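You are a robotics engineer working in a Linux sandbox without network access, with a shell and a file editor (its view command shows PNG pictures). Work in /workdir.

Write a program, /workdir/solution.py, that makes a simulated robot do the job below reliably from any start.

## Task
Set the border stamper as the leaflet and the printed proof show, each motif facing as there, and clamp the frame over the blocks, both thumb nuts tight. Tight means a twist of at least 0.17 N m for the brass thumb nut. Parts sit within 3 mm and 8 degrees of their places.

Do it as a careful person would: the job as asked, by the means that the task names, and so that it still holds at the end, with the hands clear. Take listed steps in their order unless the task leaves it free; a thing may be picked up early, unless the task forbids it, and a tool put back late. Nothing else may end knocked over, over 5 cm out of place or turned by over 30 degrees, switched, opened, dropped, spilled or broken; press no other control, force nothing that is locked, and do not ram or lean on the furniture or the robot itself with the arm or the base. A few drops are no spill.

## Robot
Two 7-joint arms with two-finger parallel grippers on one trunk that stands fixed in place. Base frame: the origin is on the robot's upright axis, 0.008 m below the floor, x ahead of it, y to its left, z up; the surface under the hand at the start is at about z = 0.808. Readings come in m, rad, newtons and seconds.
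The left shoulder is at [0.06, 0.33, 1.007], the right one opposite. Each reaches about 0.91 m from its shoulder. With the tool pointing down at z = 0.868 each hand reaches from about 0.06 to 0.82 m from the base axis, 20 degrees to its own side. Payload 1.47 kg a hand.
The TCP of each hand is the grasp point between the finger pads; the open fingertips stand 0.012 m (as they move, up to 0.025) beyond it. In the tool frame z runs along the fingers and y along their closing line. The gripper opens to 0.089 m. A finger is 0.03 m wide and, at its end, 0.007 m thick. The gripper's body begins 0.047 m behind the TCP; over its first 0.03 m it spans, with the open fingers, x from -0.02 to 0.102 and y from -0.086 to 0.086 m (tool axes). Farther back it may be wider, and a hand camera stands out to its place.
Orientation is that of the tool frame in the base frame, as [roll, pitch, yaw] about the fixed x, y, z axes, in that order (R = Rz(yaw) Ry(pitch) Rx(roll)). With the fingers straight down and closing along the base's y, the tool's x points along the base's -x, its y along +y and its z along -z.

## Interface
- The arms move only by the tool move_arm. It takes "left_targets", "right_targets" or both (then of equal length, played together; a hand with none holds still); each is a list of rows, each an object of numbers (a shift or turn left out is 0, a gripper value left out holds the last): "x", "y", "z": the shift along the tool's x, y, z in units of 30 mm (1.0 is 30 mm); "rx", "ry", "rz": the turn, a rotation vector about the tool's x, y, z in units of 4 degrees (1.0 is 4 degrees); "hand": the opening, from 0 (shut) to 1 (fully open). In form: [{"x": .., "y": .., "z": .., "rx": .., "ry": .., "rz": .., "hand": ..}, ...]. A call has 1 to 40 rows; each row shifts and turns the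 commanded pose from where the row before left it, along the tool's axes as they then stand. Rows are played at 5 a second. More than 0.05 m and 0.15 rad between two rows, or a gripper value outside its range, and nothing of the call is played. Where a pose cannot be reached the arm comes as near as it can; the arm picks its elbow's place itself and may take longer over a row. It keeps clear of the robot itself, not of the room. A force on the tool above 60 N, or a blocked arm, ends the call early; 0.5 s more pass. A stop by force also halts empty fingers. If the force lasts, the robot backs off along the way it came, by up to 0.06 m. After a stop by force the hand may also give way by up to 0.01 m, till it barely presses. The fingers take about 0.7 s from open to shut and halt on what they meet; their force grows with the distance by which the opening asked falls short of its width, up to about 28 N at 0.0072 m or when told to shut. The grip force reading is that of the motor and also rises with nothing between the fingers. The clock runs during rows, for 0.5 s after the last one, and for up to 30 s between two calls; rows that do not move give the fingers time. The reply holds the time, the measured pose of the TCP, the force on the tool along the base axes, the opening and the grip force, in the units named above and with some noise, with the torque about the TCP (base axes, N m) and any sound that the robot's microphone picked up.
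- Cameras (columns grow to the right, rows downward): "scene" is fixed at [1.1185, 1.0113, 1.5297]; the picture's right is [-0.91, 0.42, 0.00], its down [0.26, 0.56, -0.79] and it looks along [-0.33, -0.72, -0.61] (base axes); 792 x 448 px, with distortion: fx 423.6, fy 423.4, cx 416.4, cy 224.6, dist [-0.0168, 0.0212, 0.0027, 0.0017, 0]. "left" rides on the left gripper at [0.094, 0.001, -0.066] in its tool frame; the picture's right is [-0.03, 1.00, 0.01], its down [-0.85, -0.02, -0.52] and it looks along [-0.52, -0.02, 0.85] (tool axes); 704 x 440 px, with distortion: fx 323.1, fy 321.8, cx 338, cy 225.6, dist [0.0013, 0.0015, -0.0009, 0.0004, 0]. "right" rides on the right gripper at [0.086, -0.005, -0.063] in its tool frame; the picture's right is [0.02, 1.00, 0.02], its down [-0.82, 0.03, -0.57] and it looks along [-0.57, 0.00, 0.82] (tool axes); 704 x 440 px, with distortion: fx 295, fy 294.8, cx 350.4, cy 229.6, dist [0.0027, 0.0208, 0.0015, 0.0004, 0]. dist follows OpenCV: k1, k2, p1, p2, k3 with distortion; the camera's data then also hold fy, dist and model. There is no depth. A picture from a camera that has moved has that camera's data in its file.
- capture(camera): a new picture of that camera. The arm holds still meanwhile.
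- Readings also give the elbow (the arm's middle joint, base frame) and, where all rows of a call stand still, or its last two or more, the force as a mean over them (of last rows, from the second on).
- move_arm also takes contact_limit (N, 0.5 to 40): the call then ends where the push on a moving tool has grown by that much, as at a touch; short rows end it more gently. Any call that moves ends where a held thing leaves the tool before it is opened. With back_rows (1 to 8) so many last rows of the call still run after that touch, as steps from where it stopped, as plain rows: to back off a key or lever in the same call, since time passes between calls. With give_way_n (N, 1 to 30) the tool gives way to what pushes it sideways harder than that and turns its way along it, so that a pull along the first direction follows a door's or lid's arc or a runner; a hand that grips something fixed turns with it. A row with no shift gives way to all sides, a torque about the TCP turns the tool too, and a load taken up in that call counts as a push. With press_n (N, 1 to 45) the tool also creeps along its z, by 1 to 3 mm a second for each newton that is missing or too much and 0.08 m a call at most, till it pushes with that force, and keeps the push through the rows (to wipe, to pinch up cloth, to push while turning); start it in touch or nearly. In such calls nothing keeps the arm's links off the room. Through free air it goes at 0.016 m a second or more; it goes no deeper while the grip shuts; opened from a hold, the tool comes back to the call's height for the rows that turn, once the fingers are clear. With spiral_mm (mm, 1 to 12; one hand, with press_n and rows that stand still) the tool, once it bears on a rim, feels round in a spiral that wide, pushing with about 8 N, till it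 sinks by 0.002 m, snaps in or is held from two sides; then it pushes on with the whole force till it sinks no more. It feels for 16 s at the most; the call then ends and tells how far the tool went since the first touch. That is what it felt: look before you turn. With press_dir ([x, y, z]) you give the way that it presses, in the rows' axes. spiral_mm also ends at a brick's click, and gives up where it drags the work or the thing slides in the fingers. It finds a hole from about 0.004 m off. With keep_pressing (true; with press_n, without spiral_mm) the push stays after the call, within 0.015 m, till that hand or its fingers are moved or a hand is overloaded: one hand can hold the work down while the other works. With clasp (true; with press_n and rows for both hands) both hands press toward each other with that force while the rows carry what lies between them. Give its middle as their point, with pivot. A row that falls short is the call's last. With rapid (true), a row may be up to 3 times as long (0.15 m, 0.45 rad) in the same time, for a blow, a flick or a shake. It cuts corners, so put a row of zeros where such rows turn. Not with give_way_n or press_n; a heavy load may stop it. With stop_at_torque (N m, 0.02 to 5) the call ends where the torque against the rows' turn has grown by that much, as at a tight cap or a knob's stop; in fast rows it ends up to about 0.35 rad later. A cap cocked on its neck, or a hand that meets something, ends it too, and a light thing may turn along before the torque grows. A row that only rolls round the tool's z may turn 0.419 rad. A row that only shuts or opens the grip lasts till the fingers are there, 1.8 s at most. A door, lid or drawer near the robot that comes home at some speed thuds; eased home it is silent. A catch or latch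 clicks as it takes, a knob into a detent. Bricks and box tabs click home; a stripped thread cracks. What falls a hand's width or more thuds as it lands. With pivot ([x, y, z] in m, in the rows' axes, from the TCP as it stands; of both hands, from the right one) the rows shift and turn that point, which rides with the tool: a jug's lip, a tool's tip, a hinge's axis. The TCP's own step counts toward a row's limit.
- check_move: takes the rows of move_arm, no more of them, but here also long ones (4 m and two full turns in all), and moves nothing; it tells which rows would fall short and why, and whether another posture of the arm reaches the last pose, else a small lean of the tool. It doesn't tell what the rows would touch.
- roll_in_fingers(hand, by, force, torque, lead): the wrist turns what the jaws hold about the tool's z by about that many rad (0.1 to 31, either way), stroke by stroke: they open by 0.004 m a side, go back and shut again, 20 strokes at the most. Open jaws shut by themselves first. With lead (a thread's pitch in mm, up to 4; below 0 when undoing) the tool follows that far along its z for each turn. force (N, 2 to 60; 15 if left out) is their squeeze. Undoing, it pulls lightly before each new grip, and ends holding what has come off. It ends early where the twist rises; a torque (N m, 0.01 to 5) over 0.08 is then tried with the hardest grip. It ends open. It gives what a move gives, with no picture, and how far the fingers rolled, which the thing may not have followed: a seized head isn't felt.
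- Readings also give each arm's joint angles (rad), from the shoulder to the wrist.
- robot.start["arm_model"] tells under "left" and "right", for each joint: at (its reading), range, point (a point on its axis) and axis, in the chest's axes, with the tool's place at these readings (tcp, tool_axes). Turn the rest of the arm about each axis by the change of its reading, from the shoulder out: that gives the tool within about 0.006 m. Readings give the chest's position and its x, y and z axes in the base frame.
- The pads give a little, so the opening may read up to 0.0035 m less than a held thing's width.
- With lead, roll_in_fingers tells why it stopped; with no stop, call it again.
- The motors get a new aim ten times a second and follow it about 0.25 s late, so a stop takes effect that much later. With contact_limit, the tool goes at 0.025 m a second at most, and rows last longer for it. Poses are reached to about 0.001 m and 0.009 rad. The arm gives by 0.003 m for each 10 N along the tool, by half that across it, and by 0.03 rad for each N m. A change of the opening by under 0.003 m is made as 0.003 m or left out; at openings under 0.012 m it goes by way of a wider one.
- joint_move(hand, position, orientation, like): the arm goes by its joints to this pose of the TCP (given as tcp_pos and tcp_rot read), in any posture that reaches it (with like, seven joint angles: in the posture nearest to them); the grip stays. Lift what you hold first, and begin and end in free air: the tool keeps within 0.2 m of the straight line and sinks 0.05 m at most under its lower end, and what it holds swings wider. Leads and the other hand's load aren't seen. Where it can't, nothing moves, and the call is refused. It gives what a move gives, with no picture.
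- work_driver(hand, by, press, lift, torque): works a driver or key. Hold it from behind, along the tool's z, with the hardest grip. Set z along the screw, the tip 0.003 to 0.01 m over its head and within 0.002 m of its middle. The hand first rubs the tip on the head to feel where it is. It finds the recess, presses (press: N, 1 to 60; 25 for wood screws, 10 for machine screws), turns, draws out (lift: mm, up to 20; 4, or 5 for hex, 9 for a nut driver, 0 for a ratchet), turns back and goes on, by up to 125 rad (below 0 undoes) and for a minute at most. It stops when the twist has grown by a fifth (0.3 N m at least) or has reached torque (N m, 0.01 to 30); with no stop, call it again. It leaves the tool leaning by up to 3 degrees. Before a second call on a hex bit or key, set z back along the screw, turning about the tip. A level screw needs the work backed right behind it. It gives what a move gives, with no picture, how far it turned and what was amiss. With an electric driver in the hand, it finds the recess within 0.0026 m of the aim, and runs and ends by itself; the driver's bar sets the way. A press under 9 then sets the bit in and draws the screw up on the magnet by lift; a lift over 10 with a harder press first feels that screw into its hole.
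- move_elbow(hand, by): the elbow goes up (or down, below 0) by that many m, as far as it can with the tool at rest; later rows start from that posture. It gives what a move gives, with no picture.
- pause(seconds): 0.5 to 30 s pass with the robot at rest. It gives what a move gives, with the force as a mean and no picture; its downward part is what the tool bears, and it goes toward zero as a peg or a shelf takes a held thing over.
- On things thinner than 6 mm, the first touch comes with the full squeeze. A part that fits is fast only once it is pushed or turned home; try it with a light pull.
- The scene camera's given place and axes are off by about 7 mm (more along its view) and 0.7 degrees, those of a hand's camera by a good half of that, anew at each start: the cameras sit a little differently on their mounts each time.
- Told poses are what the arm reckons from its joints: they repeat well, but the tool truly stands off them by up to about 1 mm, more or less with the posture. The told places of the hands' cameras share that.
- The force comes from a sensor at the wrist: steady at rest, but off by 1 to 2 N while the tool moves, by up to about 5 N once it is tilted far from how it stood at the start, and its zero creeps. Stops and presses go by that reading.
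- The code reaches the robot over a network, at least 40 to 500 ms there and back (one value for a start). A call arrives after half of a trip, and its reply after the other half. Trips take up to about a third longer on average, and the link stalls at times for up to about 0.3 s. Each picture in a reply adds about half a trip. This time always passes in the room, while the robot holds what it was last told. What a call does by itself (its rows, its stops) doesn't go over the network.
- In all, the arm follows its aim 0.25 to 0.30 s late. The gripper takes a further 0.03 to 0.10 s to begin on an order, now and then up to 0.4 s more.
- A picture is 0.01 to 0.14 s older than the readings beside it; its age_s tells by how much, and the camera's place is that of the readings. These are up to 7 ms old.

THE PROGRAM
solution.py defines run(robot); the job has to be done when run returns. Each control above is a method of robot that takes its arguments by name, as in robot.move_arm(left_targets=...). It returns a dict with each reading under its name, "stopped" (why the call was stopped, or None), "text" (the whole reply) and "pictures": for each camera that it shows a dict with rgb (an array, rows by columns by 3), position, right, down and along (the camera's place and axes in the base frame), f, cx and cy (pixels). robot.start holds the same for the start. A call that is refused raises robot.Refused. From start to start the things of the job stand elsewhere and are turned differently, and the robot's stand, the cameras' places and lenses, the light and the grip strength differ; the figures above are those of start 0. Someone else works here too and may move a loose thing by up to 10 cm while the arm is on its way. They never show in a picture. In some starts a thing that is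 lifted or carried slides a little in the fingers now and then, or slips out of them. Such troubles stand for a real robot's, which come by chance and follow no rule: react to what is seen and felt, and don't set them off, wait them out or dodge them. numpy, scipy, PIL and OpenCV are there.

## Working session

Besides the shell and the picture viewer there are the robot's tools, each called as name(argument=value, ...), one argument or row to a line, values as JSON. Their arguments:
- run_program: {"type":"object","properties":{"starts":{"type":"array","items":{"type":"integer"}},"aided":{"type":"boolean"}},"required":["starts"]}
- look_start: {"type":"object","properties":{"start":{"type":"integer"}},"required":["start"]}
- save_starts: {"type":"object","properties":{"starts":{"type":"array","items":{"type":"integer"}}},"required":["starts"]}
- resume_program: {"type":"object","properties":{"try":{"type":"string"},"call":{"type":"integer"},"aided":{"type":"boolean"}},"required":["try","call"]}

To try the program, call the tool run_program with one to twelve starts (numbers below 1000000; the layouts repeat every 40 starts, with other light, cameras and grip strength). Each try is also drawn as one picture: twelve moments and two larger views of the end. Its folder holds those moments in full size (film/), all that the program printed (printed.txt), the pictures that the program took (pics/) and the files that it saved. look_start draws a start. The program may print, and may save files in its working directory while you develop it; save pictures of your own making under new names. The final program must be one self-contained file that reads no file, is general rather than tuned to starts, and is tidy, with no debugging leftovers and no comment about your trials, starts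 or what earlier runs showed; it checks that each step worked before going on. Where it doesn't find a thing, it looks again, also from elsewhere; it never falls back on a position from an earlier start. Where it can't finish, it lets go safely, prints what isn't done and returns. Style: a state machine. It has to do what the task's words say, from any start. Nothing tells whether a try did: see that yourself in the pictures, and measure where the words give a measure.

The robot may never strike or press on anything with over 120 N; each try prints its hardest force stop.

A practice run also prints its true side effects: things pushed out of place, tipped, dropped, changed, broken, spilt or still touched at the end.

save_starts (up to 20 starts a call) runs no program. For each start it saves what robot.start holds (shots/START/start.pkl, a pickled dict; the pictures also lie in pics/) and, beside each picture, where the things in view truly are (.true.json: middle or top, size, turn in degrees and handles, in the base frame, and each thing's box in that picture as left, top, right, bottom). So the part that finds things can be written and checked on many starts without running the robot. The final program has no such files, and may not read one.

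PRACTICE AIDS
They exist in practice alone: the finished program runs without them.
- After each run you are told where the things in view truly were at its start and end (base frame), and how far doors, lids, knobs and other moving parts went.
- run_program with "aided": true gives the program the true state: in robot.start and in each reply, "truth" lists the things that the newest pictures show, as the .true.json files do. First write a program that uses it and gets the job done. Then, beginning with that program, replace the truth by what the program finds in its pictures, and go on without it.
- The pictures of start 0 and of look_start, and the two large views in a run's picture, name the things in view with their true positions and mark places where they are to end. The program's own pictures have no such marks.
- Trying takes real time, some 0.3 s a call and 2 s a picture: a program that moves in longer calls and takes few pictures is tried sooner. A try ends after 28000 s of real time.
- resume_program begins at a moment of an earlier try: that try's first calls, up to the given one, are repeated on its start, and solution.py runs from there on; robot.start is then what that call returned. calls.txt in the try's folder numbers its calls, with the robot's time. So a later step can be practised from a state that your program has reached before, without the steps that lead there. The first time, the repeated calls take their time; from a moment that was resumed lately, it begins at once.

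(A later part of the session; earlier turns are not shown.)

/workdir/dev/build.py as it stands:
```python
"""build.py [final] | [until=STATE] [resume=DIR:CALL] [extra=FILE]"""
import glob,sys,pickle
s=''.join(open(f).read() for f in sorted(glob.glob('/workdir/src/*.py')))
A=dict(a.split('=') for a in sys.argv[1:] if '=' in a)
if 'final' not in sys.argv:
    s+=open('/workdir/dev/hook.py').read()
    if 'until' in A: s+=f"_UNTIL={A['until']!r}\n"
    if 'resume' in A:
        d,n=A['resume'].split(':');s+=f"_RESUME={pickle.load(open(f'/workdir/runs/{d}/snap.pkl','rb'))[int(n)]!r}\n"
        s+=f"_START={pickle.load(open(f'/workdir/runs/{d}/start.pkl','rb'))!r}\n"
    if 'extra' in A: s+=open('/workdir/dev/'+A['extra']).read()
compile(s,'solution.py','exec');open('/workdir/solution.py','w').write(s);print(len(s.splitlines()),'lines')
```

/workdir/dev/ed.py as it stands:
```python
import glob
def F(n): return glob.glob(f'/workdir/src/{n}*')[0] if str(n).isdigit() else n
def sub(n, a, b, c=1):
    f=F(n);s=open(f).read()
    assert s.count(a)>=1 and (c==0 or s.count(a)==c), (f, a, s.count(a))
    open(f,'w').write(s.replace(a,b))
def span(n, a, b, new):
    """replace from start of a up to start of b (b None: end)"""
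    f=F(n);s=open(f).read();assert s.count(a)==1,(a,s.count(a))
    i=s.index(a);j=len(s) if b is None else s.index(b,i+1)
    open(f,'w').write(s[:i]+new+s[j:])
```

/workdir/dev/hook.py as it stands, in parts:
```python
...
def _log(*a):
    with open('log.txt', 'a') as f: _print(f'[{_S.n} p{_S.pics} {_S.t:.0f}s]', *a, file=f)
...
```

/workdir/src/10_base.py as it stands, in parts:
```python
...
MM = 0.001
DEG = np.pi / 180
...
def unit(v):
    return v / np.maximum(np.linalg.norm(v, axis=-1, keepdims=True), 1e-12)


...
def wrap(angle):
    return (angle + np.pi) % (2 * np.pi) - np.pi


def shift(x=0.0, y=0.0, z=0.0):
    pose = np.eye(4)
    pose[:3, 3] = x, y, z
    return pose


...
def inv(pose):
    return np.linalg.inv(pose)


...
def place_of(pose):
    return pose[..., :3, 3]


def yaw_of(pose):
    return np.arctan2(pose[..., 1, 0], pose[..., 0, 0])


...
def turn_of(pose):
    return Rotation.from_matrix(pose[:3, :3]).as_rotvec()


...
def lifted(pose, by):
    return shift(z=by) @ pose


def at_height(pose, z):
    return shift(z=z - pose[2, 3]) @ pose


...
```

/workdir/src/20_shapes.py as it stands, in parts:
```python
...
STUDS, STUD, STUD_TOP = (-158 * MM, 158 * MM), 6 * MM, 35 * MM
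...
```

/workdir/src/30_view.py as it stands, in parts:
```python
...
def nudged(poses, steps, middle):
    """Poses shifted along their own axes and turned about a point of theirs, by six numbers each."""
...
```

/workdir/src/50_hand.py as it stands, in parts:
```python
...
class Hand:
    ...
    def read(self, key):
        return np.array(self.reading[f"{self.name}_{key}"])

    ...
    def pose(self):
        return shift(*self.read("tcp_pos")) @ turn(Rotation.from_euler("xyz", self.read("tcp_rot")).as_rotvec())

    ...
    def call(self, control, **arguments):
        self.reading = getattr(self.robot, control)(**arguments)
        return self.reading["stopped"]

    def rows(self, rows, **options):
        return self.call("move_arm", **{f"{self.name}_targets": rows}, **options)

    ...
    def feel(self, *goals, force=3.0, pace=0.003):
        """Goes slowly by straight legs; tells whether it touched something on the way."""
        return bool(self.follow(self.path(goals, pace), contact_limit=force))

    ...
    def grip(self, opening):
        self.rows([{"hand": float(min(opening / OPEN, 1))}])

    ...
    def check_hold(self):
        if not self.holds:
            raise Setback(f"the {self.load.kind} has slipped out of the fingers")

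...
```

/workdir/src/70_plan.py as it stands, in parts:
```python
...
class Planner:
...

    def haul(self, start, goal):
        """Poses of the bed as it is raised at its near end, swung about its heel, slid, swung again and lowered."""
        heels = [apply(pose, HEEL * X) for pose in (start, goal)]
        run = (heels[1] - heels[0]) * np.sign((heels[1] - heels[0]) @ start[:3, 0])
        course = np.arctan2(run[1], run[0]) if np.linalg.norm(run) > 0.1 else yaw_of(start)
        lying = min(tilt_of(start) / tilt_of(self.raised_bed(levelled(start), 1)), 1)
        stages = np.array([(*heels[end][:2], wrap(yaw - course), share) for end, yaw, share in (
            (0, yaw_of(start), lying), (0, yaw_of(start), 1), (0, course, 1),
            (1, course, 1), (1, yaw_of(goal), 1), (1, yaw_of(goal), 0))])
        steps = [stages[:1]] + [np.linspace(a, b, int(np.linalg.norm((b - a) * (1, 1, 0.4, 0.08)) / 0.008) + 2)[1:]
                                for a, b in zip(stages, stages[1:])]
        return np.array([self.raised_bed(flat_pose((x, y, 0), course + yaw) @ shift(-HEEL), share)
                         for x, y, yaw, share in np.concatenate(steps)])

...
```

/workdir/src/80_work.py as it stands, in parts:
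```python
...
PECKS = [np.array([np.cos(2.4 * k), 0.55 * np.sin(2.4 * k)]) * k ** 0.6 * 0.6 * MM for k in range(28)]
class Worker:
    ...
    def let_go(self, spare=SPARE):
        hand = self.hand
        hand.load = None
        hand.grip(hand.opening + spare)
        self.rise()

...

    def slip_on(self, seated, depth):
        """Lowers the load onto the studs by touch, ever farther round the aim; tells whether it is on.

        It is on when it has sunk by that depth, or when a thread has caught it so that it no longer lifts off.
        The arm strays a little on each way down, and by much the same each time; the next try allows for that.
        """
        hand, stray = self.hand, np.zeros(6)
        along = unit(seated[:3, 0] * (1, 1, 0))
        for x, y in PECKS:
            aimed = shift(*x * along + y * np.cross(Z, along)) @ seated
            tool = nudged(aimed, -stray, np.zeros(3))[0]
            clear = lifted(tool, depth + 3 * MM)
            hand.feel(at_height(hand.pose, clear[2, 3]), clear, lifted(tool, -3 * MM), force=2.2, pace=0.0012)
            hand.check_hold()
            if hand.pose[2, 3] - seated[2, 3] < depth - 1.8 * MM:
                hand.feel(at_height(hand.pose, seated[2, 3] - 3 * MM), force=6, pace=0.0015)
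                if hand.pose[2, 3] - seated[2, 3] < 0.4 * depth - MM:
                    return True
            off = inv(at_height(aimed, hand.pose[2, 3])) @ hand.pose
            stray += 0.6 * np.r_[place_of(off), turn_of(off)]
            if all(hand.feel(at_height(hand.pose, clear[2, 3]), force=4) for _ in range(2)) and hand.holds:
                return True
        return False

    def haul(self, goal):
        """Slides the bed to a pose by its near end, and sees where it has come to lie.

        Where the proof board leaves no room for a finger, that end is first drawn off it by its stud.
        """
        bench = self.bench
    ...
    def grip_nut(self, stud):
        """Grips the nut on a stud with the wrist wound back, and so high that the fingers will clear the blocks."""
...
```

```bash
cd /workdir && dev/lg 051_start60 0 180 130 | grep -av "elbow\|  bed\| bed " | head -70; timeout 60 python dev/build.py resume=050_start61:304
```

```text
[1 p0] FIND_BED cpu 1
[1 p0] RECOVER cpu 1
[22 p6] sits False nut (1.8 2.1 -5.9 y-1.7 t11.8) 0.15 err[-228.5 -218. -1.1] y-9.4 t0
[31 p9] parts nut(110.3 -43.0 7.1 y4.7 t46.8)0.78
[31 p9] COUNT_PARTS cpu 83
[31 p9] PUT_NUT cpu 83
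[40 p12] parts nut(110.7 -42.2 7.5 y5.2 t47.2)0.83
[45 p13] confirm left nut (109.3 -43.2 8.7 y5.2 t47.0) 0.95 err[0.9 1.2 2.4] y9.1 t46
[49 p13] feel False [-0.1 0.3 1.3] -0.12 [-1.1 0.6 3.4]
[50 p13] held nut 24.8 17.6 (-14.5 -0.0 31.4 y180.0 t119.6)
[54 p13] feel True [-0.3 -1.4 14.6] 0.05 [-0.5 0.8 0. ]
[56 p13] put (281.3 -96.9 10.9 y-30.0 t25.0)
[56 p13] PUT_NUT cpu 101
[65 p16] parts nut(284.6 -96.8 8.0 y-55.1 t0.0)0.87
[68 p17] confirm left nut (283.3 -96.0 8.0 y-55.1 t0.0) 0.86 err[ 1.2 2.2 -0. ] y-6.3 t0
[70 p17] feel False [-0.1 -0.4 -0.7] -0.18 [0. 0.1 0. ]
[71 p17] held nut 25.6 16.6 (-0.4 -0.0 33.0 y60.0 t179.9)
[75 p18] load (-0.8 -0.1 33.0 y60.0 t179.9) err[ 2.4 1.2 -0.7] y-5.7 t1
[76 p18] feel True [ 0.2 -0.5 7.9] -0.07 [-0.3 0.3 -0.5]
[77 p18] feel False [ 0.3 -0.3 1.1] 0.00 [-0.3 0.5 -0.3]
[78 p18] feel True [-0.7 0. 4.2] -0.11 [-0.5 0.2 0.2]
[79 p18] feel True [0.1 0. 4.1] -0.00 [-0.4 0.1 0.8]
[80 p18] feel True [-0.2 0.2 -6.4] 0.00 [ 0. 0.2 -0.3]
[81 p18] feel False [ 0.7 0. -0.8] 0.00 [-0.4 0.2 -0.7]
[82 p18] feel True [-0.1 -0.4 8.7] 0.30 [-0.1 0.2 -0.5]
[83 p18] feel False [ 0.1 0.2 -0.3] 0.00 [-0.4 0. -0.5]
[84 p18] feel True [-0.4 0.8 4.5] 0.08 [-0.4 0.5 -0.1]
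[85 p18] feel True [ 0. -0.2 4.3] 0.11 [-0.3 0.7 0.3]
[86 p18] feel True [ 0. -0.2 -6.2] -0.11 [-0.4 0.5 -0.3]
[87 p18] feel False [0.3 0. 0. ] -0.00 [-0.2 0. -0.4]
[88 p18] feel True [ 0.1 -0.3 9.6] 0.10 [-0.2 0.3 0.5]
[89 p18] feel False [-0.3 0.1 -0.7] -0.00 [-0.2 0.2 -0.7]
[90 p18] feel True [0.3 0.6 4.5] -0.45 [0.3 0.2 0.2]
[91 p18] feel True [ 0.2 -0.2 4.5] 0.00 [0.1 0.2 0.2]
[92 p18] feel True [-0.3 0.2 -6.3] -0.00 [-0.3 -0.1 -0.3]
[93 p18] feel False [-0.3 -0.7 -0.3] 0.00 [ 0.1 0. -0.6]
[94 p18] feel True [ 0.9 -0.1 9.6] 0.17 [0. 0.1 0.6]
[95 p18] feel False [-0.4 0.2 0.4] 0.00 [ 0.2 -0.1 -0.8]
[96 p18] feel True [-0.9 -0.3 4.8] -0.00 [-0.4 -0.7 0.1]
[97 p18] feel False [ 0.2 -0.1 4.7] -0.00 [-1.7 0.5 4.9]
[98 p18] feel False [-0.1 0.2 -6.2] 0.12 [-0.5 -1. -2.7]
[99 p18] feel True [ 0.8 -0.2 9.7] -0.06 [-0.4 0.1 0.4]
[100 p18] feel False [-0.1 0.1 -0.9] 0.00 [-0.4 0.1 -0.6]
[101 p18] feel True [0. 0.3 9.5] 0.01 [-0.5 0.1 0. ]
[102 p18] feel False [ 0.1 -0.3 0.7] 0.00 [-0.2 -0.2 -0.4]
[103 p18] feel True [-0.5 -0. 9.4] 0.03 [-0.1 0.1 -0.1]
[104 p18] feel False [0. 0. 0.4] 0.00 [-0.1 0.1 -0.3]
[105 p18] feel True [-0. -0.1 9.6] 0.06 [-0.1 0. 0.3]
[106 p18] feel False [-0.1 0.1 -0.9] -0.00 [-0.2 0.2 -0.5]
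[107 p18] feel True [0.1 0.4 9.7] 0.09 [-0.1 0. 0. ]
[108 p18] feel False [-0.2 0. -0.8] 0.00 [-0.1 -0.1 -0.4]
[109 p18] feel True [ 0.1 -0.6 9.6] 0.11 [-0.2 -0.2 1.1]
[110 p18] feel False [ 0.2 0.5 -0.7] 0.00 [-0.3 0.2 -0.5]
[111 p18] feel True [ 0.2 -0.4 9.7] -0.38 [-0.3 0.4 0.7]
[112 p18] feel False [-0.2 0. -0.9] -0.00 [-0.1 0.2 -0.5]
[113 p18] feel True [-0.4 -0.1 4.8] 0.32 [-0.3 0. 0. ]
[114 p18] feel True [0.1 0. 4.8] -0.00 [-0.2 0.1 0.3]
[115 p18] feel True [ 0.1 0.1 -5.7] -0.00 [ 0.1 0. -0.3]
[116 p18] feel False [ 0.1 -0.3 -0.6] -0.00 [-0.1 0.3 -0.6]
[117 p18] feel True [-0.3 -0.1 9.7] 0.16 [-0.3 0.2 0.1]
[118 p18] feel False [ 0.4 0.9 -0.7] 0.00 [-0.1 0.1 -0.4]
[119 p18] feel True [ 0.3 -0.7 9.6] -0.33 [-0.5 0.2 0.5]
[120 p18] feel False [-0.1 0. -0.9] -0.00 [-0.1 -0.2 -0.2]
[121 p18] feel True [-0.4 -0.2 9.8] -0.10 [-0.1 0.3 0.9]
[122 p18] feel False [-0.1 0.1 -0.7] 0.00 [-0.2 0.3 -0.2]
[123 p18] feel True [ 0.1 -0.3 9.8] -0.07 [-0.2 0.2 0.6]
[124 p18] feel False [ 0. 0.3 -0.6] 0.00 [-0.3 0.2 -0.4]
[125 p18] feel True [0.3 0.3 9.5] 0.01 [-0.1 0. 0.5]
[126 p18] feel False [ 0.1 0. -0.4] 0.00 [-0.1 0. -0.5]
[127 p18] feel True [-0. -0.5 9.7] 0.07 [-0.3 0.2 0.4]
2363 lines
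```

resume_program(
  try="050_start61",
  call=304,
  aided=true,
)

```text
start 61: the program ran to its end; ended at 1593 s after 157 calls; force stops 0; side effects: none; picture: runs/052_start61/film.png
truly, at the start (base frame, m): stamper bed middle [0.767, 0.16, 0.814], turned -134.0 degrees; green leaf block middle [0.387, -0.221, 0.809], turned 141.0 degrees; blue flower block middle [0.578, 0.026, 0.809], turned 135.0 degrees; green leaf block middle [0.287, -0.147, 0.809], turned -162.0 degrees; yellow diamond block middle [0.368, -0.06, 0.816], turned -1.0 degrees; red heart block middle [0.3, -0.072, 0.809], turned 120.0 degrees; yellow diamond block middle [0.437, 0.053, 0.809], turned 8.0 degrees; green leaf block middle [0.508, -0.132, 0.816], turned 36.0 degrees; blue flower block middle [0.614, -0.094, 0.809], turned -126.0 degrees; green leaf block middle [0.39, 0.003, 0.809], turned -46.0 degrees; clamp frame middle [0.697, 0.194, 0.814], turned -25.0 degrees; brass thumb nut middle [0.497, 0.031, 0.812], turned -74.0 degrees; brass thumb nut middle [0.589, -0.037, 0.812], turned 145.0 degrees; block board middle [0.483, -0.059, 0.801], turned -132.0 degrees; filling cup middle [0.438, -0.328, 0.844], turned 8.0 degrees; trigger middle [0.559, -0.416, 0.947], turned to -0.0 degrees (shut 0.0, open 17.0)
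truly, at the end (base frame, m): stamper bed middle [0.765, 0.156, 0.814], turned -136.0 degrees; green leaf block middle [0.722, 0.114, 0.819], turned 44.0 degrees; blue flower block middle [0.701, 0.093, 0.819], turned -46.0 degrees; green leaf block middle [0.808, 0.197, 0.819], turned -136.0 degrees; yellow diamond block middle [0.786, 0.177, 0.819], turned 44.0 degrees; red heart block middle [0.765, 0.156, 0.819], turned -136.0 degrees; yellow diamond block middle [0.743, 0.135, 0.819], turned -136.0 degrees; green leaf block middle [0.68, 0.072, 0.819], turned -136.0 degrees; blue flower block middle [0.829, 0.218, 0.819], turned 44.0 degrees; green leaf block middle [0.851, 0.239, 0.819], turned 44.0 degrees; clamp frame middle [0.765, 0.156, 0.817], turned -136.0 degrees; brass thumb nut middle [0.652, 0.046, 0.828], turned -85.0 degrees; brass thumb nut middle [0.878, 0.266, 0.828], turned 141.0 degrees; trigger middle [0.559, -0.416, 0.947], turned to -0.0 degrees (shut 0.0, open 17.0); water sprayer middle [0.55, -0.434, 0.894], turned -116.0 degrees; filling cup middle [0.438, -0.328, 0.844], turned 8.0 degrees
truly, parts that move: trigger turns from 0 (shut) to 17 (open) degrees: -0 at the start, -0 to -0 on the way, -0 at the end; spray button slides from 0 (shut) to 5 (open) mm: -0 at the start, -0 to -0 on the way, -0 at the end; steam dial turns from 0 (shut) to 120 (open) degrees: 0 at the start, 0 to 0 on the way, 0 at the end
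[157] The stamper is set and clamped.
```

```bash
cd /workdir && dev/lg 051_start60 128 180 110 | grep -av "elbow" | tail -22 | head -16; echo; dev/lg 052_start61 0 130 110 | grep -a "feel\|FIT\|load\|roll" | sed 's/feel //; s/ p[0-9]*\]/]/' | cut -c1-70 | paste - - -d'|'
```

```text
[137 p18] feel True [ 0.3 -0.2 9.6] 0.07 [-0.2 0.1 0.6]
[138 p18] feel False [-0.1 0.1 -0.4] 0.00 [-0.3 0.1 -0.3]
[139 p18] feel True [-0.2 0.1 9.7] 0.13 [-0.2 0.1 0.8]
[140 p18] feel False [-0.1 0. -0.8] -0.00 [-0.3 0.1 -0.2]
[140 p18] FIT False left nut tool off [-1.5 -1.7 -7.2] lean 0 head 0
[144 p19] load (-0.3 0.0 33.0 y60.0 t179.9) err[1.9 0.8 0.5] y-14.9 t0
[144 p19] bed True (347.1 -18.9 7.9 y-4.0 t0.5) 0.75 err[2.6 1.9 2.1] y-0.2 t0
[145 p19] feel True [-0.4 -0.3 4.8] -0.27 [-0.3 0.2 0.1]
[146 p19] feel True [ 0. -0.1 4.8] 0.00 [-0.2 0.1 0.5]
[147 p19] feel True [-0.3 0.4 -6.1] -0.00 [-0.8 0.7 -0.5]
[148 p19] feel True [ 0.1 -0.1 -6.1] 0.00 [-0.5 0.1 -0.6]
[148 p19] FIT True left nut tool off [ 0.5 0.4 -1.9] lean 0 head 0
[150 p19] TIGHTEN_NUT cpu 114
[155 p19] feel False [0.2 0.1 0. ] 0.14 [-0.3 0.1 0. ]
[156 p19] held nut 25.6 16.8 (0.1 -0.0 35.1 y-0.0 t180.0)
[157 p19] press [1.1721, 0.8775]

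[6] False [-0.1 -0.2 0.1] -0.15 [ 0.4 -0.1 0.6]|[11] load (-0.0 -0.1 33.3 y-0.0 t180.0) err[-3.1 -0.9 -2.4] y1.4 t1
[12] True [0.5 0.6 5.6] -0.26 [0.3 0.1 0.9]|[13] True [ 0.2 -0.1 5.6] 0.00 [ 0.6 -0.1 1. ]
[14] False [-0.1 -0.4 0.5] 0.00 [ 0.2 -0.1 -0.1]|[15] True [-0.4 -0.2 5.7] 0.11 [0.2 0.1 0.8]
[16] True [0.1 0. 5.7] -0.00 [0.2 0.3 0.6]|[17] False [-0.2 0.1 -0.1] -0.00 [ 0.4 0.2 -0.3]
[18] True [0.4 0.5 5.7] -0.37 [0.4 0.1 0.8]|[19] True [ 0.1 -0.1 5.7] 0.00 [0.3 0.2 1. ]
[20] False [-0.6 0.2 0.1] 0.00 [0.4 0.1 0. ]|[21] True [ 0.4 -0.7 5.6] 0.21 [0.4 0.2 0.4]
[22] True [ 0.1 -0.2 5.6] -0.00 [0.5 0. 0.6]|[23] False [-0.7 0.5 -0. ] 0.00 [ 0.2 0.2 -0.2]
[24] True [1.1 0.1 5.7] 0.01 [0.2 0.4 0.7]|[25] True [ 0.2 -0.2 5.7] 0.00 [0.6 0.3 0.7]
[26] False [-0.5 0.1 -0.3] 0.00 [ 0.2 0.2 -0.1]|[27] True [ 0.2 -0.1 5.7] -0.00 [0.6 0.1 0.7]
[28] True [-0.2 0. 5.7] 0.00 [0.5 0.2 0.9]|[29] False [-0.4 0.2 0.3] 0.00 [0.2 0.2 0. ]
[30] True [ 0.5 -0.6 5.5] -0.02 [0.5 0.1 1. ]|[31] True [ 0.1 -0.1 5.5] 0.00 [0.4 0.2 1.1]
[32] False [-0.8 0.5 -0.2] 0.00 [0.3 0.2 0. ]|[33] True [ 0.3 -0.5 5.5] -0.03 [0.5 0.1 0.9]
[34] True [ 0.1 -0.1 5.5] 0.00 [0.5 0. 1.1]|[35] False [-0.5 0.2 -0.2] 0.00 [ 0.1 0.1 -0.2]
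[36] True [ 0.4 -0.1 5.3] -0.05 [ 0.4 -0.1 0.7]|[37] True [ 0.2 -0.2 5.3] 0.00 [ 0.7 -0.1 0.7]
[38] False [-0.7 0.5 0.1] 0.00 [ 0.1 0.1 -0.3]|[39] True [ 0.3 -0.4 5.8] -0.07 [0.3 0. 0.3]
[40] True [-0.4 -0.1 1. ] 0.00 [ 0.6 0.6 -2.5]|[40] FIT True left nut tool off [-2.7 -0.7 2. ] lean 0 head -180
[45] False [-0.1 -0.1 -0.7] 0.37 [0.3 0.1 0.3]|[48] roll None 10.001 z 0.8655 
[49] False [ 0.2 -0.1 -0.5] 0.00 [0. 0.1 0.3]|[50] roll None 10.001 z 0.8627 
[51] roll None 10.001 z 0.862 |[52] False [-0.1 -0.1 -0.1] -0.00 [0.2 0. 0.5]
[53] roll the twist at the wrist rose to the torque asked for 4.154 z |[54] roll the twist at the wrist rose to the torque asked for 0.017 z 
[80] False [ 0.7 0.7 -0.3] -0.07 [0.4 0.1 0.4]|[85] load (0.8 0.0 33.4 y30.0 t179.8) err[ 1.4 2.1 -2.3] y2.7 t0
[86] True [1.1 0.8 2.5] 0.28 [0.5 0.1 0.7]|[87] True [ 0.1 -0.2 2.5] -0.00 [0.5 0.2 1. ]
[87] FIT True left nut tool off [-1.3 -0.1 0.5] lean 1 head 0|[92] False [0.4 0.7 0.1] -0.07 [0.5 0.1 0.5]
[95] roll None 10.001 z 0.8653 |[96] False [ 0.2 0.1 -0.1] 0.00 [0.4 0. 0.6]
[97] roll None 10.001 z 0.8625 |[98] roll None 10.001 z 0.8623 
[99] False [ 0. 0.6 -0.4] -0.00 [0.5 0.1 0.6]|[100] roll the twist at the wrist rose to the torque asked for 3.892 z
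[101] roll the twist at the wrist rose to the torque asked for 0.017 z|
```

```bash
cd /workdir/dev && cat > t.py <<'EOF'
from ed import *
span(80, "    def slip_on(", "    def haul(", '''    def slip_on(self, seated, depth):
        """Lowers the load onto the studs by touch, ever farther round the aim; tells whether it is on.

        It is on when it has sunk by most of that depth, or when the thread holds it against a light pull.
        The arm strays a little on each way down, and by much the same each time; the next try allows for that.
        """
        def height():
            hand.check_hold()
            return hand.pose[2, 3] - seated[2, 3]

        hand, stray, entered = self.hand, np.zeros(6), depth - 1.8 * MM
        along = unit(seated[:3, 0] * (1, 1, 0))
        for x, y in PECKS:
            aimed = shift(*x * along + y * np.cross(Z, along)) @ seated
            tool = nudged(aimed, -stray, np.zeros(3))[0]
            clear = lifted(tool, depth + 3 * MM)
            hand.feel(at_height(hand.pose, clear[2, 3]), clear, lifted(tool, -3 * MM), force=2.2, pace=0.0012)
            if height() < entered:
                hand.feel(at_height(hand.pose, seated[2, 3] - 3 * MM), force=6, pace=0.0015)
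            if height() < 0.4 * depth - MM:
                return True
            off = inv(at_height(aimed, hand.pose[2, 3])) @ hand.pose
            stray += 0.6 * np.r_[place_of(off), turn_of(off)]
            hand.feel(at_height(hand.pose, clear[2, 3] + MM), force=4)
            if height() < entered + MM:
                return True
        return False

''')
EOF
timeout 60 python t.py; cd ..; timeout 60 python dev/build.py
```

```text
2365 lines
```

run_program(
  starts=[60,61,80,81,83,85,87,88],
  aided=true,
)

```text
start 60: the program ran to its end; ended at 1503 s after 473 calls; force stops 0; side effects: none; picture: runs/053_start60/film.png
truly, at the start (base frame, m): stamper bed middle [0.817, 0.109, 0.827], turned -133.0 degrees; green leaf block middle [0.53, -0.268, 0.821], turned 72.0 degrees; blue flower block middle [0.473, -0.062, 0.828], turned 171.0 degrees; green leaf block middle [0.412, -0.141, 0.825], turned -72.0 degrees; yellow diamond block middle [0.43, -0.236, 0.821], turned -78.0 degrees; red heart block middle [0.44, -0.022, 0.821], turned -177.0 degrees; yellow diamond block middle [0.603, -0.012, 0.828], turned 39.0 degrees; green leaf block middle [0.488, 0.037, 0.821], turned 144.0 degrees; blue flower block middle [0.635, -0.091, 0.828], turned 101.0 degrees; green leaf block middle [0.566, -0.048, 0.828], turned 56.0 degrees; clamp frame middle [0.749, 0.152, 0.826], turned -37.0 degrees; brass thumb nut middle [0.406, -0.058, 0.817], turned 40.0 degrees; brass thumb nut middle [0.532, -0.128, 0.824], turned -41.0 degrees; block board middle [0.543, -0.094, 0.813], turned -133.0 degrees; filling cup middle [0.503, -0.393, 0.857], turned 89.0 degrees; wooden clapper middle [0.661, -0.363, 0.829], turned -40.0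 degrees
truly, at the end (base frame, m): stamper bed middle [0.819, 0.116, 0.827], turned -133.0 degrees; green leaf block middle [0.777, 0.073, 0.831], turned 47.0 degrees; blue flower block middle [0.881, 0.181, 0.831], turned -133.0 degrees; green leaf block middle [0.86, 0.16, 0.831], turned -133.0 degrees; yellow diamond block middle [0.798, 0.095, 0.831], turned -134.0 degrees; red heart block middle [0.819, 0.116, 0.831], turned -133.0 degrees; yellow diamond block middle [0.84, 0.138, 0.831], turned -133.0 degrees; green leaf block middle [0.902, 0.203, 0.831], turned 47.0 degrees; blue flower block middle [0.757, 0.051, 0.831], turned 137.0 degrees; green leaf block middle [0.736, 0.029, 0.831], turned -133.0 degrees; clamp frame middle [0.819, 0.116, 0.829], turned 46.0 degrees; brass thumb nut middle [0.71, 0.001, 0.841], turned 103.0 degrees; brass thumb nut middle [0.927, 0.231, 0.841], turned 168.0 degrees; filling cup middle [0.503, -0.393, 0.857], turned 89.0 degrees; trigger middle [0.624, -0.476, 0.959], turned to -0.0 degrees (shut 0.0, open 17.0)
truly, parts that move: trigger turns from 0 (shut) to 17 (open) degrees: -0 at the start, -0 to -0 on the way, -0 at the end; spray button slides from 0 (shut) to 5 (open) mm: -0 at the start, -0 to -0 on the way, -0 at the end; steam dial turns from 0 (shut) to 120 (open) degrees: 0 at the start, 0 to 0 on the way, 0 at the end; filler flap turns from 0 (shut) to 125 (open) degrees: 0 at the start, 0 to 0 on the way, 0 at the end
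[473] The stamper is set and clamped.

start 61: the program ran to its end; ended at 1808 s after 550 calls; force stops 0; side effects: none; picture: runs/053_start61/film.png
truly, at the start (base frame, m): stamper bed middle [0.767, 0.16, 0.814], turned -134.0 degrees; green leaf block middle [0.387, -0.221, 0.809], turned 141.0 degrees; blue flower block middle [0.578, 0.026, 0.809], turned 135.0 degrees; green leaf block middle [0.287, -0.147, 0.809], turned -162.0 degrees; yellow diamond block middle [0.368, -0.06, 0.816], turned -1.0 degrees; red heart block middle [0.3, -0.072, 0.809], turned 120.0 degrees; yellow diamond block middle [0.437, 0.053, 0.809], turned 8.0 degrees; green leaf block middle [0.508, -0.132, 0.816], turned 36.0 degrees; blue flower block middle [0.614, -0.094, 0.809], turned -126.0 degrees; green leaf block middle [0.39, 0.003, 0.809], turned -46.0 degrees; clamp frame middle [0.697, 0.194, 0.814], turned -25.0 degrees; brass thumb nut middle [0.497, 0.031, 0.812], turned -74.0 degrees; brass thumb nut middle [0.589, -0.037, 0.812], turned 145.0 degrees; block board middle [0.483, -0.059, 0.801], turned -132.0 degrees; filling cup middle [0.438, -0.328, 0.844], turned 8.0 degrees; trigger middle [0.559, -0.416, 0.947], turned to -0.0 degrees (shut 0.0, open 17.0)
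truly, at the end (base frame, m): stamper bed middle [0.759, 0.158, 0.814], turned -134.0 degrees; green leaf block middle [0.717, 0.115, 0.819], turned 47.0 degrees; blue flower block middle [0.696, 0.094, 0.819], turned -44.0 degrees; green leaf block middle [0.801, 0.201, 0.819], turned -134.0 degrees; yellow diamond block middle [0.739, 0.137, 0.819], turned 46.0 degrees; red heart block middle [0.759, 0.158, 0.819], turned -135.0 degrees; yellow diamond block middle [0.779, 0.18, 0.819], turned 46.0 degrees; green leaf block middle [0.675, 0.073, 0.819], turned -134.0 degrees; blue flower block middle [0.821, 0.223, 0.819], turned -134.0 degrees; green leaf block middle [0.842, 0.244, 0.819], turned 46.0 degrees; clamp frame middle [0.758, 0.158, 0.817], turned -134.0 degrees; brass thumb nut middle [0.869, 0.271, 0.828], turned -68.0 degrees; brass thumb nut middle [0.649, 0.045, 0.828], turned 55.0 degrees; trigger middle [0.559, -0.416, 0.947], turned to -0.0 degrees (shut 0.0, open 17.0); filling cup middle [0.438, -0.328, 0.844], turned 8.0 degrees; water sprayer middle [0.55, -0.434, 0.894], turned -116.0 degrees
truly, parts that move: trigger turns from 0 (shut) to 17 (open) degrees: -0 at the start, -0 to -0 on the way, -0 at the end; filler flap turns from 0 (shut) to 125 (open) degrees: 0 at the start, 0 to 0 on the way, 0 at the end; spray button slides from 0 (shut) to 5 (open) mm: -0 at the start, -0 to -0 on the way, -0 at the end; steam dial turns from 0 (shut) to 120 (open) degrees: 0 at the start, 0 to 0 on the way, 0 at the end
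[550] The stamper is set and clamped.

start 80: the program ran to its end; ended at 1526 s after 449 calls; force stops 0; side effects: none; picture: runs/053_start80/film.png
truly, at the start (base frame, m): stamper bed middle [0.788, 0.069, 0.825], turned -140.0 degrees; green leaf block middle [0.638, -0.117, 0.82], turned 174.0 degrees; blue flower block middle [0.554, -0.125, 0.827], turned 99.0 degrees; green leaf block middle [0.506, 0.079, 0.82], turned 117.0 degrees; yellow diamond block middle [0.507, -0.034, 0.827], turned 9.0 degrees; red heart block middle [0.451, -0.231, 0.82], turned -102.0 degrees; yellow diamond block middle [0.405, -0.084, 0.827], turned -169.0 degrees; green leaf block middle [0.559, -0.034, 0.827], turned 150.0 degrees; blue flower block middle [0.373, -0.157, 0.82], turned -22.0 degrees; green leaf block middle [0.466, -0.144, 0.827], turned -76.0 degrees; clamp frame middle [0.758, 0.141, 0.825], turned -75.0 degrees; brass thumb nut middle [0.426, 0.02, 0.815], turned 149.0 degrees; brass thumb nut middle [0.365, -0.036, 0.815], turned -151.0 degrees; filling cup middle [0.466, -0.392, 0.855], turned 70.0 degrees; block board middle [0.511, -0.075, 0.812], turned -137.0 degrees; trigger middle [0.524, -0.5, 0.957], turned to -0.0 degrees (shut 0.0, open 17.0)
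truly, at the end (base frame, m): stamper bed middle [0.794, 0.069, 0.825], turned -140.0 degrees; green leaf block middle [0.84, 0.108, 0.83], turned -140.0 degrees; blue flower block middle [0.725, 0.012, 0.83], turned 40.0 degrees; green leaf block middle [0.887, 0.146, 0.83], turned 40.0 degrees; yellow diamond block middle [0.817, 0.088, 0.83], turned 40.0 degrees; red heart block middle [0.794, 0.069, 0.83], turned -140.0 degrees; yellow diamond block middle [0.771, 0.05, 0.83], turned -140.0 degrees; green leaf block middle [0.702, -0.007, 0.83], turned -140.0 degrees; blue flower block middle [0.863, 0.127, 0.83], turned 130.0 degrees; green leaf block middle [0.748, 0.031, 0.83], turned 40.0 degrees; clamp frame middle [0.794, 0.069, 0.828], turned 40.0 degrees; brass thumb nut middle [0.915, 0.17, 0.839], turned 140.0 degrees; brass thumb nut middle [0.672, -0.032, 0.839], turned -91.0 degrees; trigger middle [0.524, -0.5, 0.957], turned to -0.0 degrees (shut 0.0, open 17.0); water sprayer middle [0.521, -0.519, 0.905], turned -100.0 degrees; filling cup middle [0.466, -0.392, 0.855], turned 70.0 degrees
truly, parts that move: trigger turns from 0 (shut) to 17 (open) degrees: -0 at the start, -0 to -0 on the way, -0 at the end
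[449] The stamper is set and clamped.

start 81: the program ran to its end; ended at 1644 s after 507 calls; force stops 0; side effects: none; picture: runs/053_start81/film.png
truly, at the start (base frame, m): stamper bed middle [0.746, 0.228, 0.811], turned -131.0 degrees; green leaf block middle [0.515, -0.031, 0.813], turned -74.0 degrees; blue flower block middle [0.621, -0.007, 0.805], turned -115.0 degrees; green leaf block middle [0.442, -0.066, 0.813], turned 91.0 degrees; yellow diamond block middle [0.466, -0.204, 0.805], turned -124.0 degrees; red heart block middle [0.538, -0.121, 0.805], turned 164.0 degrees; yellow diamond block middle [0.572, -0.077, 0.805], turned -27.0 degrees; green leaf block middle [0.303, -0.121, 0.805], turned 88.0 degrees; blue flower block middle [0.557, 0.111, 0.805], turned -121.0 degrees; green leaf block middle [0.556, 0.031, 0.813], turned -104.0 degrees; clamp frame middle [0.653, 0.284, 0.814], turned -130.0 degrees; brass thumb nut middle [0.321, -0.015, 0.801], turned -173.0 degrees; brass thumb nut middle [0.372, -0.063, 0.809], turned 57.0 degrees; block board middle [0.472, -0.007, 0.797], turned -128.0 degrees; proof board middle [0.634, 0.3, 0.802], turned -130.0 degrees; filling cup middle [0.526, -0.365, 0.841], turned -1.0 degrees
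truly, at the end (base frame, m): stamper bed middle [0.748, 0.229, 0.811], turned -130.0 degrees; green leaf block middle [0.71, 0.183, 0.815], turned 50.0 degrees; blue flower block middle [0.691, 0.16, 0.815], turned -130.0 degrees; green leaf block middle [0.788, 0.275, 0.815], turned -130.0 degrees; yellow diamond block middle [0.729, 0.206, 0.815], turned -130.0 degrees; red heart block middle [0.748, 0.229, 0.815], turned -130.0 degrees; yellow diamond block middle [0.768, 0.252, 0.815], turned -130.0 degrees; green leaf block middle [0.826, 0.321, 0.815], turned 50.0 degrees; blue flower block middle [0.807, 0.298, 0.815], turned 50.0 degrees; green leaf block middle [0.671, 0.138, 0.815], turned -130.0 degrees; clamp frame middle [0.749, 0.229, 0.814], turned 50.0 degrees; brass thumb nut middle [0.646, 0.108, 0.825], turned -94.0 degrees; brass thumb nut middle [0.851, 0.349, 0.825], turned -174.0 degrees; trigger middle [0.617, -0.403, 0.943], turned to -0.0 degrees (shut 0.0, open 17.0)
truly, parts that move: trigger turns from 0 (shut) to 17 (open) degrees: -0 at the start, -0 to -0 on the way, -0 at the end; filler flap turns from 0 (shut) to 125 (open) degrees: 0 at the start, 0 to 0 on the way, 0 at the end; spray button slides from 0 (shut) to 5 (open) mm: -0 at the start, -0 to -0 on the way, -0 at the end; steam dial turns from 0 (shut) to 120 (open) degrees: 0 at the start, 0 to 0 on the way, 0 at the end
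[507] The stamper is set and clamped.

start 83: the program ran to its end; ended at 1650 s after 550 calls; force stops 0; side effects: none; picture: runs/053_start83/film.png
truly, at the start (base frame, m): stamper bed middle [0.786, 0.034, 0.813], turned -130.0 degrees; green leaf block middle [0.518, -0.343, 0.807], turned -60.0 degrees; blue flower block middle [0.37, -0.283, 0.807], turned 19.0 degrees; green leaf block middle [0.586, -0.272, 0.811], turned 68.0 degrees; yellow diamond block middle [0.502, -0.265, 0.815], turned -127.0 degrees; red heart block middle [0.44, -0.232, 0.815], turned 164.0 degrees; yellow diamond block middle [0.317, -0.247, 0.807], turned -101.0 degrees; green leaf block middle [0.596, -0.142, 0.815], turned -152.0 degrees; blue flower block middle [0.662, -0.175, 0.807], turned -70.0 degrees; green leaf block middle [0.356, -0.152, 0.807], turned -4.0 degrees; clamp frame middle [0.704, 0.097, 0.815], turned -133.0 degrees; brass thumb nut middle [0.492, -0.04, 0.811], turned 64.0 degrees; brass thumb nut middle [0.546, -0.069, 0.811], turned 59.0 degrees; block board middle [0.518, -0.173, 0.799], turned -121.0 degrees; filling cup middle [0.522, -0.485, 0.843], turned 12.0 degrees; trigger middle [0.603, -0.524, 0.945], turned to -0.0 degrees (shut 0.0, open 17.0)
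truly, at the end (base frame, m): stamper bed middle [0.784, 0.039, 0.813], turned -130.0 degrees; green leaf block middle [0.746, -0.007, 0.817], turned 50.0 degrees; blue flower block middle [0.843, 0.106, 0.817], turned -130.0 degrees; green leaf block middle [0.823, 0.084, 0.817], turned -130.0 degrees; yellow diamond block middle [0.766, 0.016, 0.817], turned -130.0 degrees; red heart block middle [0.785, 0.039, 0.817], turned -131.0 degrees; yellow diamond block middle [0.804, 0.061, 0.817], turned -130.0 degrees; green leaf block middle [0.707, -0.052, 0.817], turned -130.0 degrees; blue flower block middle [0.726, -0.03, 0.817], turned 50.0 degrees; green leaf block middle [0.862, 0.129, 0.817], turned 50.0 degrees; clamp frame middle [0.785, 0.039, 0.815], turned -131.0 degrees; brass thumb nut middle [0.682, -0.082, 0.827], turned 70.0 degrees; brass thumb nut middle [0.887, 0.159, 0.827], turned 97.0 degrees; trigger middle [0.603, -0.524, 0.945], turned to -0.0 degrees (shut 0.0, open 17.0); filling cup middle [0.522, -0.485, 0.843], turned 12.0 degrees
truly, parts that move: trigger turns from 0 (shut) to 17 (open) degrees: -0 at the start, -0 to -0 on the way, -0 at the end; spray button slides from 0 (shut) to 5 (open) mm: -0 at the start, -0 to -0 on the way, -0 at the end; steam dial turns from 0 (shut) to 120 (open) degrees: 0 at the start, 0 to 0 on the way, 0 at the end
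[347] PUT_NUT: stopped in row 8 (right hand): the held thing left the tool; the commanded pose is now the measured o
[550] The stamper is set and clamped.

start 85: the program ran to its end; ended at 1498 s after 505 calls; force stops 0; side effects: none; picture: runs/053_start85/film.png
truly, at the start (base frame, m): stamper bed middle [0.815, 0.259, 0.824], turned -136.0 degrees; green leaf block middle [0.449, -0.014, 0.822], turned -40.0 degrees; blue flower block middle [0.542, 0.053, 0.826], turned -154.0 degrees; green leaf block middle [0.445, 0.102, 0.818], turned -117.0 degrees; yellow diamond block middle [0.692, 0.059, 0.818], turned 121.0 degrees; red heart block middle [0.587, 0.017, 0.826], turned -94.0 degrees; yellow diamond block middle [0.486, 0.126, 0.822], turned 153.0 degrees; green leaf block middle [0.392, -0.023, 0.818], turned 3.0 degrees; blue flower block middle [0.598, -0.085, 0.818], turned -89.0 degrees; green leaf block middle [0.634, -0.018, 0.818], turned -38.0 degrees; clamp frame middle [0.729, 0.32, 0.822], turned -29.0 degrees; brass thumb nut middle [0.45, -0.09, 0.814], turned -100.0 degrees; brass thumb nut middle [0.489, -0.061, 0.814], turned -35.0 degrees; block board middle [0.56, 0.06, 0.811], turned -128.0 degrees; filling cup middle [0.596, -0.299, 0.854], turned 54.0 degrees; trigger middle [0.686, -0.32, 0.956], turned to -0.0 degrees (shut 0.0, open 17.0)
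truly, at the end (base frame, m): stamper bed middle [0.82, 0.254, 0.824], turned -134.0 degrees; green leaf block middle [0.736, 0.168, 0.828], turned -134.0 degrees; blue flower block middle [0.757, 0.19, 0.828], turned -134.0 degrees; green leaf block middle [0.903, 0.34, 0.828], turned 46.0 degrees; yellow diamond block middle [0.799, 0.233, 0.828], turned -134.0 degrees; red heart block middle [0.82, 0.255, 0.828], turned -134.0 degrees; yellow diamond block middle [0.841, 0.276, 0.828], turned 45.0 degrees; green leaf block middle [0.861, 0.298, 0.828], turned -134.0 degrees; blue flower block middle [0.882, 0.319, 0.828], turned 46.0 degrees; green leaf block middle [0.778, 0.212, 0.828], turned 46.0 degrees; clamp frame middle [0.82, 0.253, 0.827], turned -134.0 degrees; brass thumb nut middle [0.929, 0.368, 0.838], turned -37.0 degrees; brass thumb nut middle [0.71, 0.141, 0.838], turned -48.0 degrees
truly, parts that move: trigger turns from 0 (shut) to 17 (open) degrees: -0 at the start, -0 to -0 on the way, -0 at the end; filler flap turns from 0 (shut) to 125 (open) degrees: 0 at the start, 0 to 0 on the way, 0 at the end; spray button slides from 0 (shut) to 5 (open) mm: -0 at the start, -0 to -0 on the way, -0 at the end; steam dial turns from 0 (shut) to 120 (open) degrees: 0 at the start, 0 to 0 on the way, 0 at the end
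[139] CLEAR_LANE: stopped in row 12 (left hand): the held thing left the tool; the commanded pose is now the measure
[505] The stamper is set and clamped.

start 87: the program ran to its end; ended at 1500 s after 429 calls; force stops 0; side effects: none; picture: runs/053_start87/film.png
truly, at the start (base frame, m): stamper bed middle [0.798, 0.126, 0.82], turned -138.0 degrees; green leaf block middle [0.331, -0.108, 0.814], turned 30.0 degrees; blue flower block middle [0.526, -0.161, 0.822], turned -10.0 degrees; green leaf block middle [0.382, -0.024, 0.814], turned 174.0 degrees; yellow diamond block middle [0.653, -0.048, 0.822], turned 0.0 degrees; red heart block middle [0.584, -0.011, 0.822], turned -150.0 degrees; yellow diamond block middle [0.578, -0.093, 0.822], turned -170.0 degrees; green leaf block middle [0.534, -0.052, 0.822], turned -24.0 degrees; blue flower block middle [0.416, -0.197, 0.814], turned -156.0 degrees; green leaf block middle [0.477, 0.067, 0.814], turned -135.0 degrees; clamp frame middle [0.708, 0.201, 0.822], turned -131.0 degrees; brass thumb nut middle [0.357, -0.169, 0.81], turned 104.0 degrees; brass thumb nut middle [0.381, -0.277, 0.81], turned -170.0 degrees; filling cup middle [0.47, -0.37, 0.85], turned 76.0 degrees; trigger middle [0.575, -0.438, 0.952], turned to -0.0 degrees (shut 0.0, open 17.0); block board middle [0.524, -0.062, 0.806], turned -134.0 degrees
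truly, at the end (base frame, m): stamper bed middle [0.801, 0.125, 0.82], turned -138.0 degrees; green leaf block middle [0.846, 0.165, 0.824], turned -138.0 degrees; blue flower block middle [0.734, 0.065, 0.824], turned 42.0 degrees; green leaf block middle [0.711, 0.046, 0.824], turned -138.0 degrees; yellow diamond block middle [0.778, 0.105, 0.824], turned 42.0 degrees; red heart block middle [0.801, 0.125, 0.824], turned -138.0 degrees; yellow diamond block middle [0.823, 0.145, 0.824], turned -138.0 degrees; green leaf block middle [0.756, 0.085, 0.824], turned 42.0 degrees; blue flower block middle [0.868, 0.185, 0.824], turned 132.0 degrees; green leaf block middle [0.89, 0.205, 0.824], turned 42.0 degrees; clamp frame middle [0.8, 0.125, 0.822], turned -138.0 degrees; brass thumb nut middle [0.919, 0.23, 0.834], turned -149.0 degrees; brass thumb nut middle [0.683, 0.02, 0.834], turned 166.0 degrees; trigger middle [0.575, -0.438, 0.952], turned to -0.0 degrees (shut 0.0, open 17.0); filling cup middle [0.47, -0.37, 0.85], turned 76.0 degrees; water sprayer middle [0.559, -0.45, 0.9], turned -142.0 degrees
truly, parts that move: trigger turns from 0 (shut) to 17 (open) degrees: -0 at the start, -0 to -0 on the way, -0 at the end; spray button slides from 0 (shut) to 5 (open) mm: -0 at the start, -0 to -0 on the way, -0 at the end; steam dial turns from 0 (shut) to 120 (open) degrees: 0 at the start, 0 to 0 on the way, 0 at the end
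[429] The stamper is set and clamped.

start 88: the program ran to its end; ended at 1610 s after 503 calls; force stops 0; side effects: none; picture: runs/053_start88/film.png
truly, at the start (base frame, m): stamper bed middle [0.576, 0.229, 0.811], turned -93.0 degrees; green leaf block middle [0.512, -0.178, 0.813], turned 45.0 degrees; blue flower block middle [0.427, -0.012, 0.813], turned -14.0 degrees; green leaf block middle [0.354, -0.079, 0.805], turned 174.0 degrees; yellow diamond block middle [0.413, -0.273, 0.805], turned 123.0 degrees; red heart block middle [0.487, -0.119, 0.813], turned -150.0 degrees; yellow diamond block middle [0.363, -0.254, 0.805], turned -155.0 degrees; green leaf block middle [0.345, -0.147, 0.805], turned 59.0 degrees; blue flower block middle [0.482, -0.245, 0.805], turned 82.0 degrees; green leaf block middle [0.449, 0.034, 0.805], turned 172.0 degrees; clamp frame middle [0.458, 0.247, 0.809], turned -174.0 degrees; brass thumb nut middle [0.352, 0.015, 0.801], turned -97.0 degrees; brass thumb nut middle [0.526, 0.025, 0.804], turned 145.0 degrees; proof board middle [0.434, 0.238, 0.801], turned -92.0 degrees; block board middle [0.47, -0.094, 0.797], turned -92.0 degrees; filling cup middle [0.616, -0.32, 0.841], turned 69.0 degrees
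truly, at the end (base frame, m): stamper bed middle [0.573, 0.232, 0.811], turned -94.0 degrees; green leaf block middle [0.581, 0.353, 0.815], turned 86.0 degrees; blue flower block middle [0.579, 0.323, 0.815], turned 86.0 degrees; green leaf block middle [0.577, 0.293, 0.815], turned -94.0 degrees; yellow diamond block middle [0.576, 0.263, 0.815], turned -94.0 degrees; red heart block middle [0.574, 0.233, 0.815], turned -94.0 degrees; yellow diamond block middle [0.572, 0.203, 0.815], turned -94.0 degrees; green leaf block middle [0.566, 0.112, 0.815], turned -94.0 degrees; blue flower block middle [0.567, 0.142, 0.815], turned 87.0 degrees; green leaf block middle [0.57, 0.173, 0.815], turned 86.0 degrees; clamp frame middle [0.573, 0.233, 0.813], turned -94.0 degrees; brass thumb nut middle [0.583, 0.39, 0.825], turned 42.0 degrees; brass thumb nut middle [0.563, 0.075, 0.825], turned 145.0 degrees; leaflet middle [0.508, 0.665, 0.926], turned -92.0 degrees
truly, parts that move: spray button slides from 0 (shut) to 5 (open) mm: -0 at the start, -0 to -0 on the way, -0 at the end; trigger turns from 0 (shut) to 17 (open) degrees: -0 at the start, -0 to -0 on the way, -0 at the end; steam dial turns from 0 (shut) to 120 (open) degrees: 0 at the start, 0 to 0 on the way, 0 at the end; filler flap turns from 0 (shut) to 125 (open) degrees: 0 at the start, 0 to 0 on the way, 0 at the end; heat dial turns from 0 (shut) to 270 (open) degrees: 0 at the start, 0 to 0 on the way, 0 at the end
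[503] The stamper is set and clamped.
```

```bash
cd /workdir && rm -rf src_bak7 && cp -r src src_bak7; timeout 100 python dev/verdict.py 053; grep -aH "NOTE\|CRASH\|EMPTYF" runs/053*/log.txt | cut -c1-140; grep -a "RETURN_BED" runs/053_start87/log.txt; cat > dev/x3.py <<'EOF'
def _experiment(j):
    w = j.worker
    for stud in STUDS:
        w.grip_nut(stud); h = w.hand
        h.grip(0); h.call('pause', seconds=1); t0 = h.read('wrist_torque')[2]; y0 = yaw_of(h.pose); out = []
        for k in range(14):
            h.rows([{'rz': -0.25 if k < 8 else -1.5}, {}, {}])
            out.append('%.0f:%.3f' % (wrap(yaw_of(h.pose) - y0) / DEG, h.read('wrist_torque')[2] - t0))
        _log('TORQUE', *out)
        w.let_go()
EOF
N=$(grep -a "RETURN_BED" runs/053_start87/log.txt | head -1 | sed 's/\[\([0-9]*\).*/\1/'); echo $N; timeout 60 python dev/build.py resume=053_start87:$N extra=x3.py
```

```text
053_start60 OK worst 1.5 bed moved 7 0.0 puts 4 failedfits 0 slips 0 short 0 [473 p81 1503s] end cpu 270
053_start61 OK worst 1.6 bed moved 8 0.0 puts 2 failedfits 1 slips 0 short 0 [550 p83 1808s] end cpu 287
053_start80 OK worst 1.2 bed moved 6 0.0 puts 2 failedfits 0 slips 0 short 0 [449 p79 1526s] end cpu 282
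053_start81 OK worst 1.8 bed moved 2 1.0 puts 3 failedfits 0 slips 0 short 0 [507 p95 1643s] end cpu 338
053_start83 OK worst 2.3 bed moved 5 0.0 puts 4 failedfits 0 slips 1 short 1 [550 p103 1650s] end cpu 406
053_start85 OK worst 1.4 bed moved 7 2.0 puts 3 failedfits 0 slips 1 short 1 [505 p96 1498s] end cpu 366
053_start87 OK worst 1.6 bed moved 3 0.0 puts 2 failedfits 0 slips 0 short 0 [429 p76 1499s] end cpu 255
053_start88 OK worst 1.5 bed moved 4 -1.0 puts 3 failedfits 0 slips 0 short 0 [503 p89 1610s] end cpu 305
[396 p72 1354s] RETURN_BED cpu 236
396
2377 lines
```

resume_program(
  try="053_start87",
  call=396,
  aided=true,
)

```text
start 87: the program ran to its end; ended at 1366 s after 6 calls; force stops 0; side effects: bs nut0 is still touched; picture: runs/054_start87/film.png
truly, at the start (base frame, m): stamper bed middle [0.798, 0.126, 0.82], turned -138.0 degrees; green leaf block middle [0.331, -0.108, 0.814], turned 30.0 degrees; blue flower block middle [0.526, -0.161, 0.822], turned -10.0 degrees; green leaf block middle [0.382, -0.024, 0.814], turned 174.0 degrees; yellow diamond block middle [0.653, -0.048, 0.822], turned 0.0 degrees; red heart block middle [0.584, -0.011, 0.822], turned -150.0 degrees; yellow diamond block middle [0.578, -0.093, 0.822], turned -170.0 degrees; green leaf block middle [0.534, -0.052, 0.822], turned -24.0 degrees; blue flower block middle [0.416, -0.197, 0.814], turned -156.0 degrees; green leaf block middle [0.477, 0.067, 0.814], turned -135.0 degrees; clamp frame middle [0.708, 0.201, 0.822], turned -131.0 degrees; brass thumb nut middle [0.357, -0.169, 0.81], turned 104.0 degrees; brass thumb nut middle [0.381, -0.277, 0.81], turned -170.0 degrees; filling cup middle [0.47, -0.37, 0.85], turned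 76.0 degrees; trigger middle [0.575, -0.438, 0.952], turned to -0.0 degrees (shut 0.0, open 17.0); block board middle [0.524, -0.062, 0.806], turned -134.0 degrees
truly, at the end (base frame, m): stamper bed middle [0.529, -0.033, 0.826], turned -159.0 degrees; green leaf block middle [0.585, -0.011, 0.83], turned -159.0 degrees; blue flower block middle [0.445, -0.064, 0.83], turned 21.0 degrees; green leaf block middle [0.417, -0.075, 0.83], turned -159.0 degrees; yellow diamond block middle [0.501, -0.043, 0.83], turned 21.0 degrees; red heart block middle [0.529, -0.033, 0.83], turned -159.0 degrees; yellow diamond block middle [0.557, -0.022, 0.83], turned -159.0 degrees; green leaf block middle [0.473, -0.054, 0.83], turned 21.0 degrees; blue flower block middle [0.613, -0.001, 0.83], turned 111.0 degrees; green leaf block middle [0.641, 0.01, 0.83], turned 21.0 degrees; clamp frame middle [0.528, -0.033, 0.828], turned -159.0 degrees; brass thumb nut middle [0.381, -0.089, 0.84], turned 145.0 degrees; block board middle [0.525, -0.061, 0.806], turned -134.0 degrees; proof board middle [0.689, 0.217, 0.81], turned -131.0 degrees; silicone iron rest middle [0.735, -0.259, 0.805], turned -43.0 degrees; spray button middle [0.981, 0.025, 0.945], slid to -0.0 (shut 0.0, open 0.005)
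truly, parts that move: trigger turns from 0 (shut) to 17 (open) degrees: -0 at the start, -0 to -0 on the way, -0 at the end; spray button slides from 0 (shut) to 5 (open) mm: -0 at the start, -0 to -0 on the way, -0 at the end; filler flap turns from 0 (shut) to 125 (open) degrees: 0 at the start, 0 to 0 on the way, 0 at the end
CRASH Setback('the fingers did not get hold of the nut') ['_experiment', 'grip_nut', 'g', 'close_on']
```

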